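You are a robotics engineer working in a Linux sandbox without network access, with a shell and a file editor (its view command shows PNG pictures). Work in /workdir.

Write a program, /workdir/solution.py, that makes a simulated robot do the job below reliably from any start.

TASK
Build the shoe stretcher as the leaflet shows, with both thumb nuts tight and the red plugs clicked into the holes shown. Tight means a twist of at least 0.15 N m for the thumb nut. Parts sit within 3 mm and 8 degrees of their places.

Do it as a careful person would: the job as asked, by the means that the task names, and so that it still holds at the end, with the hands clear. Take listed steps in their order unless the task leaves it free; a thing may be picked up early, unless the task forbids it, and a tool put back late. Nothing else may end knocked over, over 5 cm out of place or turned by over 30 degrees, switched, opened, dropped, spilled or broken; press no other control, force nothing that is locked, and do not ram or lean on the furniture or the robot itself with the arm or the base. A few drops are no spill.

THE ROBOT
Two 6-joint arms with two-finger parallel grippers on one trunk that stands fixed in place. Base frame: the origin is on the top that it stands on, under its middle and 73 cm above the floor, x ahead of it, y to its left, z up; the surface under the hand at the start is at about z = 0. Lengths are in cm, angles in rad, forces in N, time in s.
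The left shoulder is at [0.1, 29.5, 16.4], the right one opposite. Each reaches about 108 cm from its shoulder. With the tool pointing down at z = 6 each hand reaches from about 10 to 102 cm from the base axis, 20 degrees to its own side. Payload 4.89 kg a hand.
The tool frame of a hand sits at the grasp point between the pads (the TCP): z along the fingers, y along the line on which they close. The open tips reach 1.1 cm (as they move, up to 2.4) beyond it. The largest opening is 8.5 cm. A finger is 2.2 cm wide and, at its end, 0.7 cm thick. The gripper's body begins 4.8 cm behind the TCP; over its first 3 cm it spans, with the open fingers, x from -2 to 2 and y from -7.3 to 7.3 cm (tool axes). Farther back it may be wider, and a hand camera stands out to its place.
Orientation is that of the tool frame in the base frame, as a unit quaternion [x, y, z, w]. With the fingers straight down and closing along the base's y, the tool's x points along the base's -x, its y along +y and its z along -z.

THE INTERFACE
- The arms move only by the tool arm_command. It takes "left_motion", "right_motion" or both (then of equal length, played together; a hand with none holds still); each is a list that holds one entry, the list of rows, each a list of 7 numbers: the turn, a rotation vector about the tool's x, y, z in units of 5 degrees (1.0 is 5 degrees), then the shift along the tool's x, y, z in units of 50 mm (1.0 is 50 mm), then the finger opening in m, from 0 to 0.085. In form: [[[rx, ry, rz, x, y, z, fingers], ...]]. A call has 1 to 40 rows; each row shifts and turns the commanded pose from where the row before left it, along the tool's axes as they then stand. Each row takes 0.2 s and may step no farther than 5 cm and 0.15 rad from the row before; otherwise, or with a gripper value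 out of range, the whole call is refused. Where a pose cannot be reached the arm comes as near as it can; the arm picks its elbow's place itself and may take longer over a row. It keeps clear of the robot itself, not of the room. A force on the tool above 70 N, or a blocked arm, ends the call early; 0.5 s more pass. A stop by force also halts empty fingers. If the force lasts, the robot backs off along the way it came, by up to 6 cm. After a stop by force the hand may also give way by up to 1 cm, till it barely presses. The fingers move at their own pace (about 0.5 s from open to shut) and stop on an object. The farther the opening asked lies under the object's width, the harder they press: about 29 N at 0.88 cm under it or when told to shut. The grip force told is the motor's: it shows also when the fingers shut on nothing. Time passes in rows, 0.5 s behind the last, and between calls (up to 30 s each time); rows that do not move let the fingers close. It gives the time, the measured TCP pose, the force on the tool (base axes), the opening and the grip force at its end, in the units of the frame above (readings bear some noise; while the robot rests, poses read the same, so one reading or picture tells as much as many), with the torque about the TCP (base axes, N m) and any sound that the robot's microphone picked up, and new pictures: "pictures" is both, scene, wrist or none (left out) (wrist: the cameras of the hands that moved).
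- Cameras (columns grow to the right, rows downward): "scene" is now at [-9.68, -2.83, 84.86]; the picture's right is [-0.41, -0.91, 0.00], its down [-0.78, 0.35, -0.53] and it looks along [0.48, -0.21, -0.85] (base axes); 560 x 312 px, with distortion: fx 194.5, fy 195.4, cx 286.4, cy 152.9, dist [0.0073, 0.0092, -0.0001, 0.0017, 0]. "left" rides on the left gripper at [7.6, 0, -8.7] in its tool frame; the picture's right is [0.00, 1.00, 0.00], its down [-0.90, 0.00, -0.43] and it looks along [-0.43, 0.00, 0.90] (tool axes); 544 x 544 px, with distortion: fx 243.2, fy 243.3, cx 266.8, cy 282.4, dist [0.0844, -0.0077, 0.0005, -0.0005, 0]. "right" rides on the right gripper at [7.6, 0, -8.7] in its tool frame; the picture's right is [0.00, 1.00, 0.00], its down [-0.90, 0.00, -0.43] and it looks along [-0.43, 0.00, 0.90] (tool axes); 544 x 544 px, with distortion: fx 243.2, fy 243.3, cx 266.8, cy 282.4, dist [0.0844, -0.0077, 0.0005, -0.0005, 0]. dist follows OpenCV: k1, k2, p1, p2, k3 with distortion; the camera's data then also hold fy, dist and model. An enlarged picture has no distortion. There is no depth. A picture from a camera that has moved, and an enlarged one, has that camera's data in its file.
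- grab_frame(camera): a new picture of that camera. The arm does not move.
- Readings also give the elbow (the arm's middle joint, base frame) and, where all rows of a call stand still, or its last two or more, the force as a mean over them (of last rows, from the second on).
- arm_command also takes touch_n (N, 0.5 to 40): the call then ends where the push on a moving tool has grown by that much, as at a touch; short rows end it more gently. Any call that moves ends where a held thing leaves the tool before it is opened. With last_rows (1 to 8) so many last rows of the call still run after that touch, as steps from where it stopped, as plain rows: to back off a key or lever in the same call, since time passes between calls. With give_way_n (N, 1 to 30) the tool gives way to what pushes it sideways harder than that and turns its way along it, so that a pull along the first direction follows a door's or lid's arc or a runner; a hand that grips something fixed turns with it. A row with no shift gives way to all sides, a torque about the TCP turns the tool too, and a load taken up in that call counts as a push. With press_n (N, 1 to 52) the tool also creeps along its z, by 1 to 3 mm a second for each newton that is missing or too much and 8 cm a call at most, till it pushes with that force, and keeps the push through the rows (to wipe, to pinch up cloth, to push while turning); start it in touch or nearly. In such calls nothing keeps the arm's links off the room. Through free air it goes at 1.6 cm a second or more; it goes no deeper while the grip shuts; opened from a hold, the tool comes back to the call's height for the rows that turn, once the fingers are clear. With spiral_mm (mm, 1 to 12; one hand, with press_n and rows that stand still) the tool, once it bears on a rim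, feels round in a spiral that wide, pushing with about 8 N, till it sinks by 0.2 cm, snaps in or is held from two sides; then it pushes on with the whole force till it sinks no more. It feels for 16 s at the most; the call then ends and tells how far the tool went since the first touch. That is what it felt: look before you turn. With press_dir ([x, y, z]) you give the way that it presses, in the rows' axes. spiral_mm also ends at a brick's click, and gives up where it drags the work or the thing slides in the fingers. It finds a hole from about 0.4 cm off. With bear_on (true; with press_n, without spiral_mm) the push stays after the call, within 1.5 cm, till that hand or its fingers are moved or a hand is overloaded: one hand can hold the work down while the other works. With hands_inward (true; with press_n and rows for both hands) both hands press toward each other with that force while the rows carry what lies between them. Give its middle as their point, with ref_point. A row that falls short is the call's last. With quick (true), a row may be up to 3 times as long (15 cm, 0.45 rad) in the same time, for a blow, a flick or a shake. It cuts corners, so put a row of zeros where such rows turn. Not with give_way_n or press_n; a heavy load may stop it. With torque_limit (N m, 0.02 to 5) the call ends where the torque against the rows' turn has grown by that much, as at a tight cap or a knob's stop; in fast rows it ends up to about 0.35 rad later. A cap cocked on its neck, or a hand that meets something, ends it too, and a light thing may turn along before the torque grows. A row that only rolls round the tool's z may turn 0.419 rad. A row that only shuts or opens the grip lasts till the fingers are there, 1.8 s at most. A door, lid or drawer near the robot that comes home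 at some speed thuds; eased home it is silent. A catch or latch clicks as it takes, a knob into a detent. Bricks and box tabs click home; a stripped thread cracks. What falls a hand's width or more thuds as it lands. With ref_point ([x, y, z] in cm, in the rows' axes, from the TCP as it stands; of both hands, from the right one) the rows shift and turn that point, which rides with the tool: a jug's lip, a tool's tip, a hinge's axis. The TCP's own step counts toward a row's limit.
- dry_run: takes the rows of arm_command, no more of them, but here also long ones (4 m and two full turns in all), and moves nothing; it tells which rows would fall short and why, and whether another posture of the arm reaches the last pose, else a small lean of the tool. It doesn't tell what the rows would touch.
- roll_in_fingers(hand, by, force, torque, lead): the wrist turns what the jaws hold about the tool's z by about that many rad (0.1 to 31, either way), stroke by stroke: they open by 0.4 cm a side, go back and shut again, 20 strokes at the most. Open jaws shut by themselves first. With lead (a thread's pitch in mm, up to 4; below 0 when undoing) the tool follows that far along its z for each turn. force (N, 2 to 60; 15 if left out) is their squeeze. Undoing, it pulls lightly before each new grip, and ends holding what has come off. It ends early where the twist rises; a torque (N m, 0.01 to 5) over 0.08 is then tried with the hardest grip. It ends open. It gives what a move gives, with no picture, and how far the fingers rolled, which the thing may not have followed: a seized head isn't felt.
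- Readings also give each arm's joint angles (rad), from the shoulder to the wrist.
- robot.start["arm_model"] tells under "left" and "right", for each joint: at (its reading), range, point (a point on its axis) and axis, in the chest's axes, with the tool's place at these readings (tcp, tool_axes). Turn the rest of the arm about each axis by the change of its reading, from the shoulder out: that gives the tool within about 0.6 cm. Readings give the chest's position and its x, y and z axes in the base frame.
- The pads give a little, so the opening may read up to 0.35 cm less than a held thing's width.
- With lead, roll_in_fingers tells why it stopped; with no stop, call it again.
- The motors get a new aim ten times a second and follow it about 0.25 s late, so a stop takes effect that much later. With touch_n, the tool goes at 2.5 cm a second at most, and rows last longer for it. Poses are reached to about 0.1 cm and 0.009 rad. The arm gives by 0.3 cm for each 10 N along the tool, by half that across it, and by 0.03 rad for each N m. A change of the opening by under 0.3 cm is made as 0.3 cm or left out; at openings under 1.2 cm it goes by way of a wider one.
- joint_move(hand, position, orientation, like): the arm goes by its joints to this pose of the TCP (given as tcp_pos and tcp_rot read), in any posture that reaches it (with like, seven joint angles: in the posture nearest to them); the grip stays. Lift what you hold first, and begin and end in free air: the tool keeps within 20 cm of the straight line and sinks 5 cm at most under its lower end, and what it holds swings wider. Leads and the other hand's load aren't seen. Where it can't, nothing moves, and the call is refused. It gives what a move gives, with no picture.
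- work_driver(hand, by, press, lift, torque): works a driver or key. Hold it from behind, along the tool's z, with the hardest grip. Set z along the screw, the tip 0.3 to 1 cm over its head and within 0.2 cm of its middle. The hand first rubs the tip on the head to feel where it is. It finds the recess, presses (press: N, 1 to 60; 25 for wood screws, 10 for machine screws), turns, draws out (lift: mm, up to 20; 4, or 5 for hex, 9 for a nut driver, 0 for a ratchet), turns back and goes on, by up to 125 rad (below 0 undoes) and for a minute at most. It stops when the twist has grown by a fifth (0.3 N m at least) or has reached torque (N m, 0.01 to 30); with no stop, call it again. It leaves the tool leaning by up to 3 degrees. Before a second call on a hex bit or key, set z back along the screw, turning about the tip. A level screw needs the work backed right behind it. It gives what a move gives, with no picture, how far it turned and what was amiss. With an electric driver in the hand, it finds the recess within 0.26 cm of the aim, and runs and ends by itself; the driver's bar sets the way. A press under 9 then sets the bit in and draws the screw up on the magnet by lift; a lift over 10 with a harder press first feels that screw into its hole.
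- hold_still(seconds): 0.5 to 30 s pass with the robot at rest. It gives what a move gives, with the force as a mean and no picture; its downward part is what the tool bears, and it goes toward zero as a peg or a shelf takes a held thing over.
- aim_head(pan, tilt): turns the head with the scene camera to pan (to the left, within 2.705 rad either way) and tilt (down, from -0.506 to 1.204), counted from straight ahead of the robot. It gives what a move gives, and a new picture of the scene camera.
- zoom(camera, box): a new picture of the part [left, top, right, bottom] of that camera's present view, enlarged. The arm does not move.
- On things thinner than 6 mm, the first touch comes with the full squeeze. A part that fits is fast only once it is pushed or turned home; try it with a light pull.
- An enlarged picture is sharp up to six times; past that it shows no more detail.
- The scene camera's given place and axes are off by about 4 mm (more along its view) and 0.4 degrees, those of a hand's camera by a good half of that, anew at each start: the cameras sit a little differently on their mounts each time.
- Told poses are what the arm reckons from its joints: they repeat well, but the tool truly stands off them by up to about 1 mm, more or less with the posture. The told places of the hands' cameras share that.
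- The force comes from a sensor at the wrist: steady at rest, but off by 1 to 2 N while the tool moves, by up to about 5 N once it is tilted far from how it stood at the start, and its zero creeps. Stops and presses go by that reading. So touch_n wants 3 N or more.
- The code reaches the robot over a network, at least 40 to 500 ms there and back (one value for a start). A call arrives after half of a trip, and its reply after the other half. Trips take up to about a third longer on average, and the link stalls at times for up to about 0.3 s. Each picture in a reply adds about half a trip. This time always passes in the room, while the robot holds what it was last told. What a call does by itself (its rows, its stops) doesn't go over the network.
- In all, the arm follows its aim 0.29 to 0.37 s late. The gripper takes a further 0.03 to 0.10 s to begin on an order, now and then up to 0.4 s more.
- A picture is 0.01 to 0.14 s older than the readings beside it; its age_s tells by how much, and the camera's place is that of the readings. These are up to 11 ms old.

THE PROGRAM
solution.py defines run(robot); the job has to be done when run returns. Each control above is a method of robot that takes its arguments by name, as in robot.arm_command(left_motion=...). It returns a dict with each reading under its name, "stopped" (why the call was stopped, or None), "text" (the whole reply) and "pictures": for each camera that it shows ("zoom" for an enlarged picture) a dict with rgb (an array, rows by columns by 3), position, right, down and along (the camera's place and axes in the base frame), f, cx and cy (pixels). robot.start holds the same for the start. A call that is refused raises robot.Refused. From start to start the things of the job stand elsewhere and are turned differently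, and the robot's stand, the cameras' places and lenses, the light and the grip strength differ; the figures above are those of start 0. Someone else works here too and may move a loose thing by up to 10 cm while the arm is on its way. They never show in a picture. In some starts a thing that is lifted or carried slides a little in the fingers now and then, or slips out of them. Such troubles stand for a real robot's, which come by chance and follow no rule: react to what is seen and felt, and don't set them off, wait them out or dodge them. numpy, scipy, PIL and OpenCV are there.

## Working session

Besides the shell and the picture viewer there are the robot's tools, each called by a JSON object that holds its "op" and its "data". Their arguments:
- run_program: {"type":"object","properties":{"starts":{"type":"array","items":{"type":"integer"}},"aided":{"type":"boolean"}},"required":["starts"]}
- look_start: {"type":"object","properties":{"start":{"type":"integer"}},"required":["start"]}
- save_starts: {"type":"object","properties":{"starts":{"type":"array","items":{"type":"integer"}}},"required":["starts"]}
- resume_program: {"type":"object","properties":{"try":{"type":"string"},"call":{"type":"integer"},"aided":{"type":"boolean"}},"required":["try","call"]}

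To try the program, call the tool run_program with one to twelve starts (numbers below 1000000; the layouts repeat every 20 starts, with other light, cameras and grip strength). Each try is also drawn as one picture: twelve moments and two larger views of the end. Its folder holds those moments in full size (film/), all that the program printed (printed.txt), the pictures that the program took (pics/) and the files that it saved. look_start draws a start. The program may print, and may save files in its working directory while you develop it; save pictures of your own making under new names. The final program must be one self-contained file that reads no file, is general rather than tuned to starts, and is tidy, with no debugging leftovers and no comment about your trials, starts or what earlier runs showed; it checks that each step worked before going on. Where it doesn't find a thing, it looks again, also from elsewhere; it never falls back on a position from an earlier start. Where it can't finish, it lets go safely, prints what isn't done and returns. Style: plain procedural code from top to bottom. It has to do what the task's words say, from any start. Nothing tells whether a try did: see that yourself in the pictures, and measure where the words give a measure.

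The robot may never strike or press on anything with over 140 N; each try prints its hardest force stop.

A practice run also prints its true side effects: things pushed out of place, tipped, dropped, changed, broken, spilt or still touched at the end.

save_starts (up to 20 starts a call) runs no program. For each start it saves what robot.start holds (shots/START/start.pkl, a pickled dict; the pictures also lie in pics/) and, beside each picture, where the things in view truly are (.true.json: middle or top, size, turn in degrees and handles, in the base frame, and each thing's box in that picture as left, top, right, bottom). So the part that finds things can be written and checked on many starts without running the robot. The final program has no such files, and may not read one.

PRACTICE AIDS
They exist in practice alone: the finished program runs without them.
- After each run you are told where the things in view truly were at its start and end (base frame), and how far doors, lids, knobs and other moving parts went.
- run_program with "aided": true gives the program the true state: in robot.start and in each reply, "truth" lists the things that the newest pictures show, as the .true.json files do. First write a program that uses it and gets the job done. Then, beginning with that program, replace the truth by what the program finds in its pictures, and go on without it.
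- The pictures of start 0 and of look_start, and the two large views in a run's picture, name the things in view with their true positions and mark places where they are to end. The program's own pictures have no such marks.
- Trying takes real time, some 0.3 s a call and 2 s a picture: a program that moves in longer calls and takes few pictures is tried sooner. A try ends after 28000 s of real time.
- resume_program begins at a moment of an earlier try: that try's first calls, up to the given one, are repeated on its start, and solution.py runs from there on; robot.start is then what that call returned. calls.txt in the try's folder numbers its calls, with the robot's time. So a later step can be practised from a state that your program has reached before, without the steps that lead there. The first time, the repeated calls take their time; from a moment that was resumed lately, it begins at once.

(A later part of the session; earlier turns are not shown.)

```bash
cd /workdir && wc -l src/*.py && cat src/10_geometry.py src/20_models.py
```

```text
  194 src/10_geometry.py
  100 src/20_models.py
  204 src/30_motion.py
  182 src/40_fitting.py
  123 src/50_search.py
  362 src/60_parts.py
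  367 src/70_handling.py
  208 src/80_task.py
 1740 total
from contextlib import suppress
from functools import cache
from itertools import chain, islice, product
from types import SimpleNamespace as Record

import cv2
import numpy as np
from numpy.linalg import inv, norm
from scipy.optimize import least_squares
from scipy.spatial import ConvexHull
from scipy.spatial.transform import Rotation

# ---------------------------------------------------------------- poses

UP = np.array([0.0, 0.0, 1.0])
DOWN = np.diag([-1.0, 1.0, -1.0])


def turn(vector):
    return Rotation.from_rotvec(vector).as_matrix()


def turn_vector(matrix):
    return Rotation.from_matrix(matrix).as_rotvec()


def frame(position=(0, 0, 0), rotation=np.eye(3)):
    pose = np.eye(4)
    pose[:3, :3], pose[:3, 3] = rotation, position
    return pose


def flat(position, yaw=0.0):
    return frame(position, turn(UP * yaw))


def nudge(vector):
    """The pose that a six-vector (shift, rotation vector) stands for."""
    return frame(vector[:3], turn(vector[3:]))


def six(pose):
    return np.r_[pose[:3, 3], turn_vector(pose[:3, :3])]


def shifted(pose, shift):
    return frame(pose[:3, 3] + shift, pose[:3, :3])


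def above(pose, height):
    return shifted(pose, UP * height)


def at_height(pose, height):
    return above(pose, height - pose[2, 3])


def apply(pose, points):
    return np.asarray(points, float) @ pose[:3, :3].T + pose[:3, 3]


def unit(vectors):
    return vectors / np.maximum(norm(vectors, axis=-1, keepdims=True), 1e-9)


def wrap(angle):
    return (angle + np.pi) % (2 * np.pi) - np.pi


def yaw_of(pose):
    return np.arctan2(pose[1, 0], pose[0, 0])


def swing(a, b):
    """The smallest rotation vector that turns direction a into direction b."""
    axis = np.cross(a, b)
    return unit(axis) * np.arctan2(norm(axis), np.dot(a, b))


def gap(a, b):
    """Distance and angle between two poses."""
    return norm(a[:3, 3] - b[:3, 3]), norm(turn_vector(a[:3, :3].T @ b[:3, :3]))


# ---------------------------------------------------------------- shapes

BLUE, WOOD, BRASS, GREY, RED, ANY = range(6)


def box(xs, ys, zs):
    return np.array([(x, y, z) for x in xs for y in ys for z in zs], float)


def around(points, margin):
    """The points, each shifted by margin along all axes."""
    points = np.reshape(points, (-1, 1, 3))
    return (points + np.vstack([np.eye(3), -np.eye(3)]) * margin).reshape(-1, 3)


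def lathe(profile, centre=(0, 0, 0), along_x=False, sides=20):
    """Points of a round body; profile lists (height, radius)."""
    angles = np.arange(sides) * 2 * np.pi / sides
    points = np.array([(r * np.cos(a), r * np.sin(a), h) for h, r in profile for a in angles])
    return (points[:, [2, 0, 1]] if along_x else points) + centre


def cut(points, normal, level):
    """Points of that part of a convex body which lies beyond a plane."""
    points = points[ConvexHull(points).vertices]
    height = points @ normal - level
    kept, lost = height >= 0, height < 0
    share = height[kept, None] / (height[kept, None] - height[lost])
    crossings = points[kept, None] + (points[lost] - points[kept, None]) * share[..., None]
    return np.vstack([points[kept], crossings.reshape(-1, 3)])


def depth_in(planes, points):
    return -(points @ planes[:, :3].T + planes[:, 3]).max(axis=-1)


def hull_edges(hull, spacing):
    """Samples of a hull's edges: point, tangent, both face normals and length."""
    samples = []
    for i, corners in enumerate(hull.simplices):
        for k, j in enumerate(hull.neighbors[i]):
            n1, n2 = hull.equations[i, :3], hull.equations[j, :3]
            if j > i and n1 @ n2 < 0.99995:
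                a, b = hull.points[np.delete(corners, k)]
                length = norm(b - a)
                count = max(1, round(length / spacing))
                samples += [(*(a + (b - a) * (s + 0.5) / count), *((b - a) / length), *n1, *n2,
                             length / count) for s in range(count)]
    return np.array(samples)


def hull_skin(hull, count):
    """Evenly spread points on a hull, with their normals."""
    corners = hull.points[hull.simplices]
    area = norm(np.cross(corners[:, 1] - corners[:, 0], corners[:, 2] - corners[:, 0]), axis=1)
    chosen = np.searchsorted(np.cumsum(area), (np.arange(count) + 0.5) / count * area.sum())
    mix = np.random.default_rng(0).dirichlet([1, 1, 1], count)
    return np.einsum("nk,nkd->nd", mix, corners[chosen]), hull.equations[chosen, :3]


def planes_of(points):
    return np.unique(ConvexHull(points).equations.round(5), axis=0)


def shape(solids, holes=(), spacing=0.25):
    """A model made of convex solids (points, shade, weight of its edges) and holes (centre, radius, 1 if on top)."""
    hulls = [ConvexHull(points) for points, _, _ in solids]
    planes = [planes_of(points) for points, _, _ in solids]
    edges, skin = [], []
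    for index, (hull, (_, shade, weight)) in enumerate(zip(hulls, solids)):
        rim = hull_edges(hull, spacing)
        spots, normals = hull_skin(hull, int(hull.area * 3) + 8)
        for neighbour in planes[:index] + planes[index + 1:]:
            point, n1, n2 = rim[:, 0:3], rim[:, 6:9], rim[:, 9:12]
            rim = rim[np.maximum(depth_in(neighbour, point + 0.06 * n1 - 0.02 * n2),
                                 depth_in(neighbour, point + 0.06 * n2 - 0.02 * n1)) < 0]
            free = depth_in(neighbour, spots + 0.03 * normals) < 0
            spots, normals = spots[free], normals[free]
        rim[:, 12] *= weight / spacing
        edges.append(rim)
        skin.append(np.column_stack([spots, normals, np.full(len(spots), shade)]))
    skin = np.vstack(skin)
    for centre, radius, side in holes:
        edges.append([(*(centre + radius * np.array([np.cos(a), np.sin(a), 0])), -np.sin(a), np.cos(a), 0,
                       *UP * side, *UP * side, 2) for a in np.arange(16) * np.pi / 8])
        skin = skin[norm(skin[:, :3] - centre, axis=1) > radius + 0.1]
    edges, corners = np.vstack(edges), np.vstack([hull.points[hull.vertices] for hull in hulls])
    n1, n2, middle = edges[:, 6:9], edges[:, 9:12], (corners.min(0) + corners.max(0)) / 2
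    return Record(solids=list(solids), holes=list(holes), planes=planes, corners=corners, middle=middle,
                  radius=norm(corners - middle, axis=1).max(), point=edges[:, 0:3], tangent=edges[:, 3:6],
                  n1=n1, n2=n2, weight=edges[:, 12], sharp=((n1 * n2).sum(1) < 0.8) | (n1 == n2).all(1),
                  skin=skin[:, :3], skin_normal=skin[:, 3:6], shade=skin[:, 6].astype(int))


def obstacle(pieces):
    """A model that only takes up room."""
    return Record(solids=[(points, ANY, 0) for points in pieces], planes=[planes_of(points) for points in pieces],
                  corners=np.vstack(pieces))


def hidden(points, eye, model, margin=-0.02):
    """Which points the model, grown by margin, hides from the eye (all in the model's frame)."""
    result = np.zeros(len(points), bool)
    for planes in model.planes:
        start = points @ planes[:, :3].T + planes[:, 3] - margin
        rate = planes[:, :3] @ eye + planes[:, 3] - margin - start
        cross = -start / np.where(np.abs(rate) < 1e-9, 1e-9, rate)
        result |= (np.where(rate < 0, cross, 0).max(1).clip(0) < np.where(rate >= 0, cross, 1).min(1).clip(max=1))
    return result


# ---------------------------------------------------------------- the parts (cm)

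BOARD_TOP = 1.0
STUD_Y, STUD_TOP = 2.1, 5.9
HEEL_PIN_X, HEEL_PIN_TOP = -9.2, 4.4
TOE_X, BUTT_X = 13.5, -18.3
KNOB = np.array([-16.3, 0, 1.56])
SEAT = 0.38
HUMP, TOE_TOP, PLATE_THICK = 4.2, 2.6, 0.3
PLUG_HOLES = [(5.8, 0.5), (8.4, 0.0), (10.9, -0.6)]
PLUG_PIN = 0.9


def spindle_model():
    """Origin between the studs at foot level, x toward the toe."""
    solids = []
    for side in (1, -1):
        solids += [(lathe([(0.3, 0.29), (5.75, 0.3), (STUD_TOP, 0.2)], (0, side * STUD_Y, 0)), GREY, 1),
                   (lathe([(0.3, 0.3), (0.82, 0.3), (1.07, 0.15)], (7, side * 2, 0)), GREY, 1)]
    return shape(solids + [
        (lathe([(2.5, 0.35), (4.2, 0.35), (HEEL_PIN_TOP, 0.23)], (HEEL_PIN_X, 0, 0)), GREY, 1),
        (box((-1.36, 1.36), (-3.09, 3.09), (0, 0.3)), GREY, 1),
        (box((6.13, 7.89), (-2.8, 2.8), (0, 0.3)), GREY, 1),
        (box((-7.62, 6.13), (-0.45, 0.45), (0, 0.3)), GREY, 1),
        (box((-10.79, -7.62), (-0.59, 0.59), (0, 2.5)), GREY, 1),
        (box((6.23, 9.17), (-0.39, 0.39), (0.49, 2.27)), BRASS, 1),
        (lathe([(-14.48, 0.36), (6.23, 0.36)], (0, 0, KNOB[2]), True), GREY, 0.3),
        (lathe([(-18.25, 0.94), (-17.56, 1.55), (-15.06, 1.4), (-14.48, 0.5)], (0, 0, KNOB[2]), True), GREY, 0.5)])


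def half_model(side):
    """Origin at the foot of the stud hole, x toward the toe; side is 1 for the left half, -1 for the right."""
    def loft(sections):
        points = []
        for x, outer, top in sections:
            wide, tall = min(1, (outer + 1.6) / 2), min(1, top / TOE_TOP)
            points += [(x, side * y, z) for y, z in [
                (-1.6, 0), (-1.6, top - 0.1), (-1.5, top), (outer - 0.55 * wide, top),
                (outer - 0.17 * wide, top - 0.42 * tall), (outer, top - 1.21 * tall), (outer, 0.89 * tall),
                (outer - 0.23 * wide, 0)]]
        return np.array(points), WOOD, 0.5

    rear = loft([(-2, 1.47, 4), (-1.6, 1.52, HUMP), (2.03, 2.03, HUMP), (4.43, 2.3, TOE_TOP)])
    toe = loft([(4.43, 2.3, TOE_TOP), (6.78, 2.32, TOE_TOP), (9.11, 1.99, TOE_TOP), (11.31, 1.21, TOE_TOP),
                (12.65, 0.32, 2.31), (13.49, -0.69, 1.54)])
    plug_holes = [((x, side * y, TOE_TOP), 0.29, 1) for x, y in PLUG_HOLES]
    return shape([rear, toe], [((0, 0, HUMP), 0.35, 1), *plug_holes])


def heel_model():
    """Origin at the foot of the hole, x toward the flat face."""
    points = list(lathe([(4.1, 0.42)], sides=8))
    for z, r, front in [(0, 2.4, 2.1), (0.42, 2.6, 2.39), (2.22, 2.6, 2.39), (3.32, 2.46, 2.22), (3.9, 2.19, 2.02)]:
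        points += [(-0.2 - r * np.sin(a), r * np.cos(a), z) for a in np.linspace(0, np.pi, 13)]
        points += [(x, side * y, z) for x, y in [(front - 0.2, r), (front, r - 0.2)] for side in (1, -1)]
    arch = [cut(np.array(points), *plane) for plane in [(UP, 2.2), ([0, 1, 0], 0.7), ([0, -1, 0], 0.7)]]
    return shape([(piece, WOOD, 0.5) for piece in arch], [((0, 0, 4.1), 0.4, 1), ((0, 0, 2.2), 0.4, -1)])


def plate_model():
    ends = np.vstack([lathe([(0, 1.4), (PLATE_THICK, 1.4)], (0, side * 1.94, 0)) for side in (1, -1)])
    return shape([(ends, BRASS, 1)], [((0, side * STUD_Y, PLATE_THICK), 0.37, 1) for side in (1, -1)])


def nut_model():
    """Origin under the hub."""
    disc, hub = lathe([(0.44, 1.16), (1.4, 1.16)], sides=36), lathe([(0, 0.65), (0.44, 0.65)])
    return shape([(disc, GREY, 1), (hub, GREY, 1)], [((0, 0, 1.4), 0.33, 1), ((0, 0, 0), 0.33, -1)])


def plug_model():
    """Origin under the head."""
    return shape([(lathe([(0, 0.85), (0.73, 0.85), (1.12, 0.66), (1.34, 0.31)], sides=28), RED, 1),
                  (lathe([(-PLUG_PIN, 0.25), (0, 0.25)]), RED, 0.2)])


MODELS = {"spindle": spindle_model(), "left half": half_model(1), "right half": half_model(-1), "heel": heel_model(),
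          "plate": plate_model(), "nut": nut_model(), "plug": plug_model(),
          "block": shape([(box((-7, 7), (-2.5, 2.5), (0, 1.8)), WOOD, 1)])}
LEAFLET = obstacle([np.array([(x, y, z) for x, z in [(0, 0), (15.3, 26.5), (19.3, 0)] for y in (-21.5, 21.5)])])
DRAWING = np.array([4.0, -15.0, 7.0])


def tip_reach(opening):
    """How far the fingertips stand beyond the TCP."""
    return np.interp(opening, [0, 2, 3.5, 5, 6.5, 8.5], [2.41, 2.44, 2.32, 2.14, 1.82, 1.12])


@cache
def gripper_model(opening, with_camera=False):
    """Palm, pads and links of a gripper, in the tool frame."""
    tip, inner = tip_reach(opening), opening / 2
    solids = [box((-3.8, 3.8), (-4.5, 4.5), (-16, -7.5)), box((-1.6, 1.6), (-4.5, 4.5), (-7.5, -5.2))]
    for mirror in ([1, 1, 1], [1, -1, 1]):
        solids.append(box((-1.1, 1.1), (inner, inner + 0.72), (tip - 3.8, tip)) * mirror)
        solids.append(np.vstack([box((-0.9, 0.9), (inner + 0.3, inner + 1.3), [tip - 0.8]),
                                 box((-1.4, 1.4), (inner + 0.3, inner + 2.8), [tip - 4.4]),
                                 box((-2, 2), (0.3 + inner / 2, 4.8 + inner / 2), [-5.5])]) * mirror)
    return obstacle(solids + [box((4, 10.5), (-3, 3), (-12, -7))] * with_camera)
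```

```bash
cd /workdir && cat src/30_motion.py src/40_fitting.py
```

```text
# ---------------------------------------------------------------- moving

HANDS = ("left", "right")
SIDE = {"left": 1, "right": -1}
TRAVEL_HEIGHT = 12.3
job = Record()


class Trouble(Exception):
    """A step did not go as planned."""


class Unreachable(Trouble):
    """The hand that was asked cannot get there."""


def other(hand):
    return HANDS[hand == "left"]


def tool(hand):
    return frame(job.reading[hand + "_tcp_pos"], Rotation.from_quat(job.reading[hand + "_tcp_rot"]).as_matrix())


def width(hand):
    return job.reading[hand + "_grip_width"]


def pointing_down(position, yaw=0.0, pitch=0.0):
    """A tool pose; at yaw 0 the camera is on the robot's side, and pitch swings the fingers away from it."""
    return frame(position, turn(UP * yaw) @ turn([0, -pitch, 0]) @ DOWN)


def easy_yaw(hand, position):
    """The tool yaw at which the wrist stands in the middle of its range."""
    offset = np.asarray(position)[:2] - job.arm_base[hand]
    return np.arctan2(offset[1], offset[0]) + SIDE[hand] * np.arcsin(min(1, 13.4 / norm(offset)))


def lean_and_yaw(hand, pose):
    """A tool pose's lean from the vertical, and its yaw counted from the easy one."""
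    lean = swing(UP, -pose[:3, 2])
    return lean, wrap(yaw_of(turn(-lean) @ pose[:3, :3] @ DOWN) - easy_yaw(hand, pose[:3, 3]))


def path(hand, goals, step, twist=0.135):
    """Tool poses in even steps through the goals, turning the way that the wrist allows."""
    poses = [tool(hand)]
    for goal in goals:
        start = poses[-1]
        (lean, yaw), (end_lean, end_yaw) = lean_and_yaw(hand, start), lean_and_yaw(hand, goal)
        yaw += easy_yaw(hand, start[:3, 3])
        end_yaw += easy_yaw(hand, goal[:3, 3])
        if gap(start, goal)[0] < 15 and gap(start, goal)[1] < 0.2:
            end_yaw = yaw + wrap(end_yaw - yaw)
        count = int(max(gap(start, goal)[0] / step, np.hypot(norm(end_lean - lean), end_yaw - yaw) / twist)) + 1
        poses += [frame(start[:3, 3] + (goal[:3, 3] - start[:3, 3]) * share,
                        turn(lean + (end_lean - lean) * share) @ turn(UP * (yaw + (end_yaw - yaw) * share)) @ DOWN)
                  for share in np.arange(1, count + 1) / count]
    return poses


def rows_along(hand, poses):
    steps = [six(inv(a) @ b) for a, b in zip(poses, poses[1:])]
    return [[*map(float, step[3:] / np.radians(5)), *map(float, step[:3] / 5), float(job.opening[hand]) / 100]
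            for step in steps]


def command(hand, rows, **options):
    """Plays rows on one arm; returns why it was stopped, if it was."""
    for first in range(0, len(rows), 40):
        job.reading = job.robot.arm_command(**{hand + "_motion": [rows[first:first + 40]]}, **options)
        job.clicked |= "snap" in job.reading["text"]
        if job.reading["stopped"]:
            break
    check_loads()
    return job.reading["stopped"]


def still_rows(hand, count):
    return rows_along(hand, [np.eye(4)] * (count + 1))


def move(hand, *goals, step=4.0, **options):
    return command(hand, rows_along(hand, path(hand, goals, step)) + still_rows(hand, 2), **options)


def settle(hand, goal, step=4.0, within=0.11):
    """Moves to a pose in free air and corrects what the arm is off by."""
    for _ in range(3):
        if move(hand, goal, step=step):
            raise Trouble(f"the {hand} arm was stopped: {job.reading['stopped']}")
        distance, angle = gap(tool(hand), goal)
        if distance < within and angle < within / 11:
            return
    if distance > 0.3 + within or angle > 0.05:
        raise Trouble(f"the {hand} arm falls short")


def creep(hand, shift):
    """Shifts the tool across its axis by less than the arm's smallest step: slightly turned out, straight back."""
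    x, y, _ = shift @ tool(hand)[:3, :3]
    angle = min(np.hypot(x, y) / 0.8, 0.14)
    out, turned = frame(0.8 * unit(np.array([y, -x, 0]))), flat([0, 0, 0], angle)
    aside = turned @ out @ inv(turned)
    command(hand, rows_along(hand, [np.eye(4), turned, turned @ out, aside, aside @ inv(out)]) + still_rows(hand, 3))


def slide(hand, shift, step, **options):
    """Moves the tool along a straight line from where it is."""
    count = int(norm(shift) / step - 1e-6) + 1
    poses = [shifted(tool(hand), shift * k / count) for k in range(count + 1)]
    return command(hand, rows_along(hand, poses) + still_rows(hand, 2), **options)


def set_fingers(hand, opening):
    job.opening[hand] = float(np.clip(opening, 0, 8.5))
    command(hand, still_rows(hand, 1))


def lift(hand):
    if tool(hand)[2, 3] < TRAVEL_HEIGHT - 0.5:
        slide(hand, UP * (TRAVEL_HEIGHT - tool(hand)[2, 3]), 1.5)


def sink(hand, depth):
    """Lowers the tool by up to depth, until something holds it up for good."""
    goal = tool(hand)[2, 3] - depth
    while (start := tool(hand)[2, 3]) > goal + 0.05:
        if not slide(hand, UP * (goal - start), 0.15, touch_n=4) or start - tool(hand)[2, 3] < 0.3:
            return


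def route(start, goal):
    """Way points up, across and down."""
    if norm(start[:2, 3] - goal[:2, 3]) < 1.5 and gap(start, goal)[1] < 0.2:
        return [goal]
    return [at_height(start, max(TRAVEL_HEIGHT, start[2, 3])), at_height(goal, max(TRAVEL_HEIGHT, goal[2, 3])), goal]


def travel(hand, goal):
    if move(hand, *route(tool(hand), goal), step=2.5 if job.load[hand] else 4.0):
        raise Trouble(f"the {hand} arm was stopped: {job.reading['stopped']}")
    if gap(tool(hand), goal)[0] > 0.4:
        settle(hand, goal, within=0.4)


def lower(hand, goal):
    """Travels to a pose among the things, feeling its way on the last stretch."""
    travel(hand, at_height(goal, max(TRAVEL_HEIGHT, goal[2, 3])))
    if move(hand, goal, step=0.5, touch_n=8):
        raise Trouble(f"the {hand} hand met something on its way down")


def rest_pose(hand):
    return pointing_down([38, SIDE[hand] * 52, 28])


def park(hand):
    """Takes a hand out of the way; by its joints where the arm is too cramped for the straight way."""
    goal = rest_pose(hand)
    if gap(tool(hand), goal)[0] < 3:
        return
    with suppress(Trouble):
        return travel(hand, goal)
    job.reading = job.robot.joint_move(hand=hand, position=goal[:3, 3].tolist(),
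                                       orientation=Rotation.from_matrix(goal[:3, :3]).as_quat().tolist(),
                                       like=list(job.robot.start[hand + "_joint angles"]))


def arm_outline(hand, pose, opening):
    """Outer points of the gripper, the camera and, with a margin, the wrist."""
    wrist = apply(pose, [0, 0, -24])
    outward = turn(UP * easy_yaw(hand, wrist))[:, 1]
    bend = wrist - 10 * unit(np.cross(pose[:3, 2], outward))
    return np.vstack([apply(pose, gripper_model(opening, True).corners),
                      around([wrist, bend, bend + 13 * SIDE[hand] * outward], 9)])


def floor_gap(points, rim=1.0):
    """How high the points stay over the table and the board, whose blue top is taken with a rim that wide."""
    on_board = (np.abs(apply(inv(job.board), points)[:, :2]) < job.board_size + rim).all(1)
    return (points[:, 2] - BOARD_TOP * on_board).min()


def keeps_clear(hand, pose, opening=2.0):
    """Whether the hand at that pose stays off the leaflet and the table."""
    points = arm_outline(hand, pose, opening)
    return floor_gap(points) > -0.5 and depth_in(LEAFLET.planes[0], apply(inv(job.leaflet), points)).max() < -1.5


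def can_reach(hand, *poses):
    """Whether the hand can travel to the poses, one after the other."""
    goals, start = [], tool(hand)
    for pose in poses:
        goals += route(start, pose)
        start = pose
    if any(abs(lean_and_yaw(hand, pose)[1]) > 2.9 for pose in poses):
        return False
    if not all(keeps_clear(hand, pose) for pose in path(hand, goals, 8, 0.4)[1:]):
        return False
    rows = rows_along(hand, path(hand, goals, 60, 1.0))
    return "fall short" not in job.robot.dry_run(**{hand + "_motion": [rows]})["text"]

# ---------------------------------------------------------------- fitting models to pictures

# The logarithms of red against blue, and of green against both, for BLUE, WOOD, BRASS, GREY and RED.
SHADES = np.array([(-0.5, 0.02), (0.55, 0.07), (1.0, 0.3), (0.0, 0.01), (1.0, -0.3)], np.float32)


def told_camera(picture):
    axes = np.column_stack([picture["right"], picture["down"], picture["along"]])
    return frame(picture["position"], Rotation.from_matrix(axes).as_matrix())


def camera(view):
    return view.told @ job.camera_error[view.hand]


def project(view, points):
    seen = apply(inv(camera(view)), points)
    return seen[..., :2] / np.maximum(seen[..., 2:], 0.1) * view.f + view.centre


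def sample(image, pixels):
    grid = np.asarray(pixels, np.float32).reshape(len(pixels), -1, 2)
    values = cv2.remap(image, grid[..., 0], grid[..., 1], cv2.INTER_LINEAR, borderMode=cv2.BORDER_REPLICATE)
    return values.reshape(np.shape(pixels)[:-1] + image.shape[2:])


def photograph(hand, points=None):
    """An enlarged picture from a hand's camera that takes in the points, or all that it sees."""
    lens = job.robot.start["pictures"][hand]
    size = np.array(lens["rgb"].shape[1::-1])
    middle, half = size / 2, size.min() / 2
    if points is not None:
        seen = apply(inv(tool(hand) @ job.mount[hand]), points)
        rays = seen[:, :2] / np.maximum(seen[:, 2:], 1)
        stretch = 1 + lens["dist"][0] * np.minimum((rays ** 2).sum(1, keepdims=True), 2)
        pixels = np.clip(rays * stretch * lens["f"] + [lens["cx"], lens["cy"]], 0, size)
        half = np.clip(np.ptp(pixels, axis=0).max() / 2, 46, half)
        middle = np.clip((pixels.min(0) + pixels.max(0)) / 2, half, size - half)
    picture = job.robot.zoom(camera=hand, box=[int(v) for v in (*(middle - half), *(middle + half))])["pictures"]["zoom"]
    return make_view(hand, picture, tool(hand), width(hand))


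def make_view(hand, picture, tool_pose, opening):
    """A picture with its camera, the gripper in front of it and how well each pixel agrees with each shade.

    The first picture of each camera tells its colour cast, from the blue board.
    """
    rgb = picture["rgb"].astype(np.float32)
    red, green, blue = np.log(cv2.GaussianBlur(rgb, (0, 0), 0.7) + 4).transpose(2, 0, 1)
    if hand not in job.cast:
        warmth = cv2.blur(red - blue, (7, 7))
        job.cast[hand] = np.median(warmth[warmth < np.percentile(warmth, 4) + 0.12]) - SHADES[BLUE, 0]
    warmth, greenness = red - blue - job.cast[hand], green - (red + blue) / 2
    distance = np.array([((warmth - w) / 0.3) ** 2 + ((greenness - g) / 0.13) ** 2 for w, g in SHADES])
    likeness = np.exp(distance.min(0) - distance)
    return Record(hand=hand, told=told_camera(picture), tool=tool_pose, gripper=gripper_model(opening),
                  f=picture["f"], centre=np.array([picture["cx"], picture["cy"]]), light=(red + green + blue) / 3,
                  soft=cv2.GaussianBlur(np.sqrt(rgb), (0, 0), 0.9), shades=np.float32(likeness / likeness.sum(0)))


def facing(hand, target, distance, yaw=0.0, slant=0.0, pitch=0.0):
    """The tool pose at which the camera sees the target from that far, along a line slanted from the vertical."""
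    pose = pointing_down([0, 0, 0], yaw, pitch)
    sight = turn(UP * yaw) @ [np.sin(slant), 0, -np.cos(slant)]
    return shifted(pose, target - distance * sight - apply(pose, job.mount[hand][:3, 3]))


def in_sight(view, points, blockers=()):
    """Which points lie in the picture and are hidden neither by the gripper nor by the blockers (model, pose)."""
    pixels, eye = project(view, points), camera(view)[:3, 3]
    clear = ((pixels > 6) & (pixels < np.array(view.light.shape[::-1]) - 7)).all(1)
    points = points + 0.3 * unit(eye - points)
    for model, pose in [(view.gripper, view.tool), *blockers]:
        back = inv(pose)
        clear[clear] = ~hidden(apply(back, points[clear]), apply(back, eye), model, 0.08)
    return clear


def visible_edges(view, model, pose, blockers):
    eye = apply(inv(pose), camera(view)[:3, 3])
    first, second = ((eye - model.point) * model.n1).sum(1), ((eye - model.point) * model.n2).sum(1)
    chosen = np.flatnonzero((first * second < 0) | (model.sharp & (first > 0) & (second > 0)))
    chosen = chosen[~hidden(model.point[chosen], eye, model)]
    return chosen[in_sight(view, apply(pose, model.point[chosen]), blockers)]


def scan_edges(view, model, pose, chosen, reach, pivot):
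    """The picture's contrast along a line across each chosen edge, and how the edge moves with the pose."""
    eye = camera(view)
    points = apply(pose, model.point[chosen])
    pixels = project(view, points)
    pixel = (points - eye[:3, 3]) @ eye[:3, 2] / view.f
    along = project(view, points + 0.01 * model.tangent[chosen] @ pose[:3, :3].T) - pixels
    weight = model.weight[chosen] * norm(along, axis=1) * pixel / 0.01
    along = unit(along)
    across = along[:, ::-1] * [1, -1]
    span = int(np.clip(reach / np.median(pixel), 3, 60))
    steps = np.arange(-span - 1, span + 2)
    profile = sum(sample(view.soft, (pixels + along * k)[:, None] + across[:, None] * steps[:, None])
                  for k in (-1.5, 0, 1.5)) / 3
    direction = across @ eye[:3, :2].T - (across * (pixels - view.centre)).sum(1, keepdims=True) / view.f * eye[:3, 2]
    direction = direction @ pivot[:3, :3]
    return Record(contrast=norm(profile[:, 2:] - profile[:, :-2], axis=2), span=span, pixel=pixel, weight=weight,
                  slopes=np.hstack([direction, np.cross(apply(inv(pivot), points), direction)]))


def best_guess(scans, limits):
    """Of many small changes of the pose, the one that puts the edges on most contrast."""
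    changes = np.vstack([np.zeros(6), np.random.default_rng(0).normal(size=(1500, 6)) * limits / 2])
    score = 0
    for scan in scans:
        contrast = cv2.GaussianBlur(scan.contrast.clip(max=1.2), (0, 1), max(0.5, 0.04 / np.median(scan.pixel)))
        steps = (changes @ scan.slopes.T / scan.pixel).round().astype(int).clip(-scan.span, scan.span)
        score += contrast[np.arange(len(contrast)), steps + scan.span] @ scan.weight
    return changes[score.argmax()]


def nearest_edges(scan):
    """How far each edge lies from the likeliest peak of contrast, and how far that peak is to be trusted."""
    before, here, after = scan.contrast[:, :-2], scan.contrast[:, 1:-1], scan.contrast[:, 2:]
    steps, peaks = np.arange(1 - scan.span, scan.span), (here >= before) & (here >= after)
    best = np.arange(len(here)), (np.sqrt(here) * peaks * np.exp(-(steps / scan.span) ** 2)).argmax(1)
    before, here, after = before[best], here[best], after[best]
    between = np.clip((before - after) / np.minimum(2 * (before + after) - 4 * here, -1e-6), -0.5, 0.5)
    return (steps[best[1]] + between) * scan.pixel, np.clip(here - 0.3, 0, 1) * peaks[best]


def least_change(scans, reach, firmness, pull):
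    """The change of the pose that lays the edges on their peaks, and the share of them that it brings there."""
    offset, trust = np.hstack([nearest_edges(scan) for scan in scans])
    slopes, weight, pixel = map(np.concatenate, zip(*((scan.slopes, scan.weight, scan.pixel) for scan in scans)))
    change = np.zeros(6)
    for _ in range(5):
        vote = weight * trust / (0.06 * (1 + ((offset - slopes @ change) / (0.35 * reach + 0.2 * pixel)) ** 2)) ** 2
        change = np.linalg.solve(slopes.T @ (slopes * vote[:, None]) + np.diag(firmness),
                                 slopes.T @ (vote * offset) + firmness * pull)
    match = np.exp(-((offset - slopes @ change) / (0.05 + 0.5 * pixel)) ** 2)
    return change, (weight * trust * match).sum() / max(weight.sum(), 10)


def fit(model, expected, views, spread, blockers=(), reach=0.6, pivot=None):
    """Moves a pose, by about reach at most, until the model's edges lie on those of the pictures.

    spread tells how far it is likely to be from the expected pose, along and about the pivot's axes.
    Returns the pose and the share of its visible edges that were found in place.
    """
    pivot = flat(apply(expected, model.middle), yaw_of(expected)) if pivot is None else pivot
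    pose, spread, corners = expected, np.array(spread, float), apply(inv(pivot) @ expected, model.corners)
    levers = np.r_[1, 1, 1, [norm(np.delete(corners, axis, 1), axis=1).max() / 0.7 for axis in range(3)]]
    stages = [(True, radius) for radius in (reach, reach / 2.5) if radius > 0.2]
    for coarse, radius in stages + [(False, min(reach, radius)) for radius in (0.25, 0.15, 0.1)]:
        chosen = [(view, visible_edges(view, model, pose, blockers)) for view in views]
        scans = [scan_edges(view, model, pose, edges, radius * (1.3 if coarse else 1), pivot)
                 for view, edges in chosen if len(edges) > 5]
        if not scans:
            return pose, 0.0
        if coarse:
            change = best_guess(scans, np.minimum(2 * spread, radius / levers))
        else:
            change, share = least_change(scans, radius, spread ** -2, six(inv(pivot) @ expected @ inv(pose) @ pivot))
        pose = pivot @ nudge(change) @ inv(pivot) @ pose
    return pose, share


def calibrate(hand, sightings):
    """Finds how the camera really sits on the hand from (view, pose) sightings of one thing at rest."""
    start = sightings[0][1]

    def misfit(unknowns):
        error, true = nudge(unknowns[:6]), start @ nudge(unknowns[6:])
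        terms = [unknowns[:6] / [0.3, 0.3, 0.3, 0.004, 0.004, 0.004], [(true[2, 3] - BOARD_TOP) / 0.08]]
        for view, pose in sightings:
            pose = view.told @ error @ inv(camera(view)) @ pose
            off = apply(pose, [0, 0, 3]) - apply(true, [0, 0, 3])
            sight = unit(pose[:3, 3] - view.told[:3, 3])
            terms += [(off - 0.5 * sight * (off @ sight)) / 0.04, six(inv(true) @ pose)[3:] / 0.005]
        return np.concatenate(terms)

    result = least_squares(misfit, np.zeros(12), loss="soft_l1", f_scale=2)
    job.camera_error[hand] = nudge(result.x[:6])
    return start @ nudge(result.x[6:]), np.abs(result.fun).max()
```

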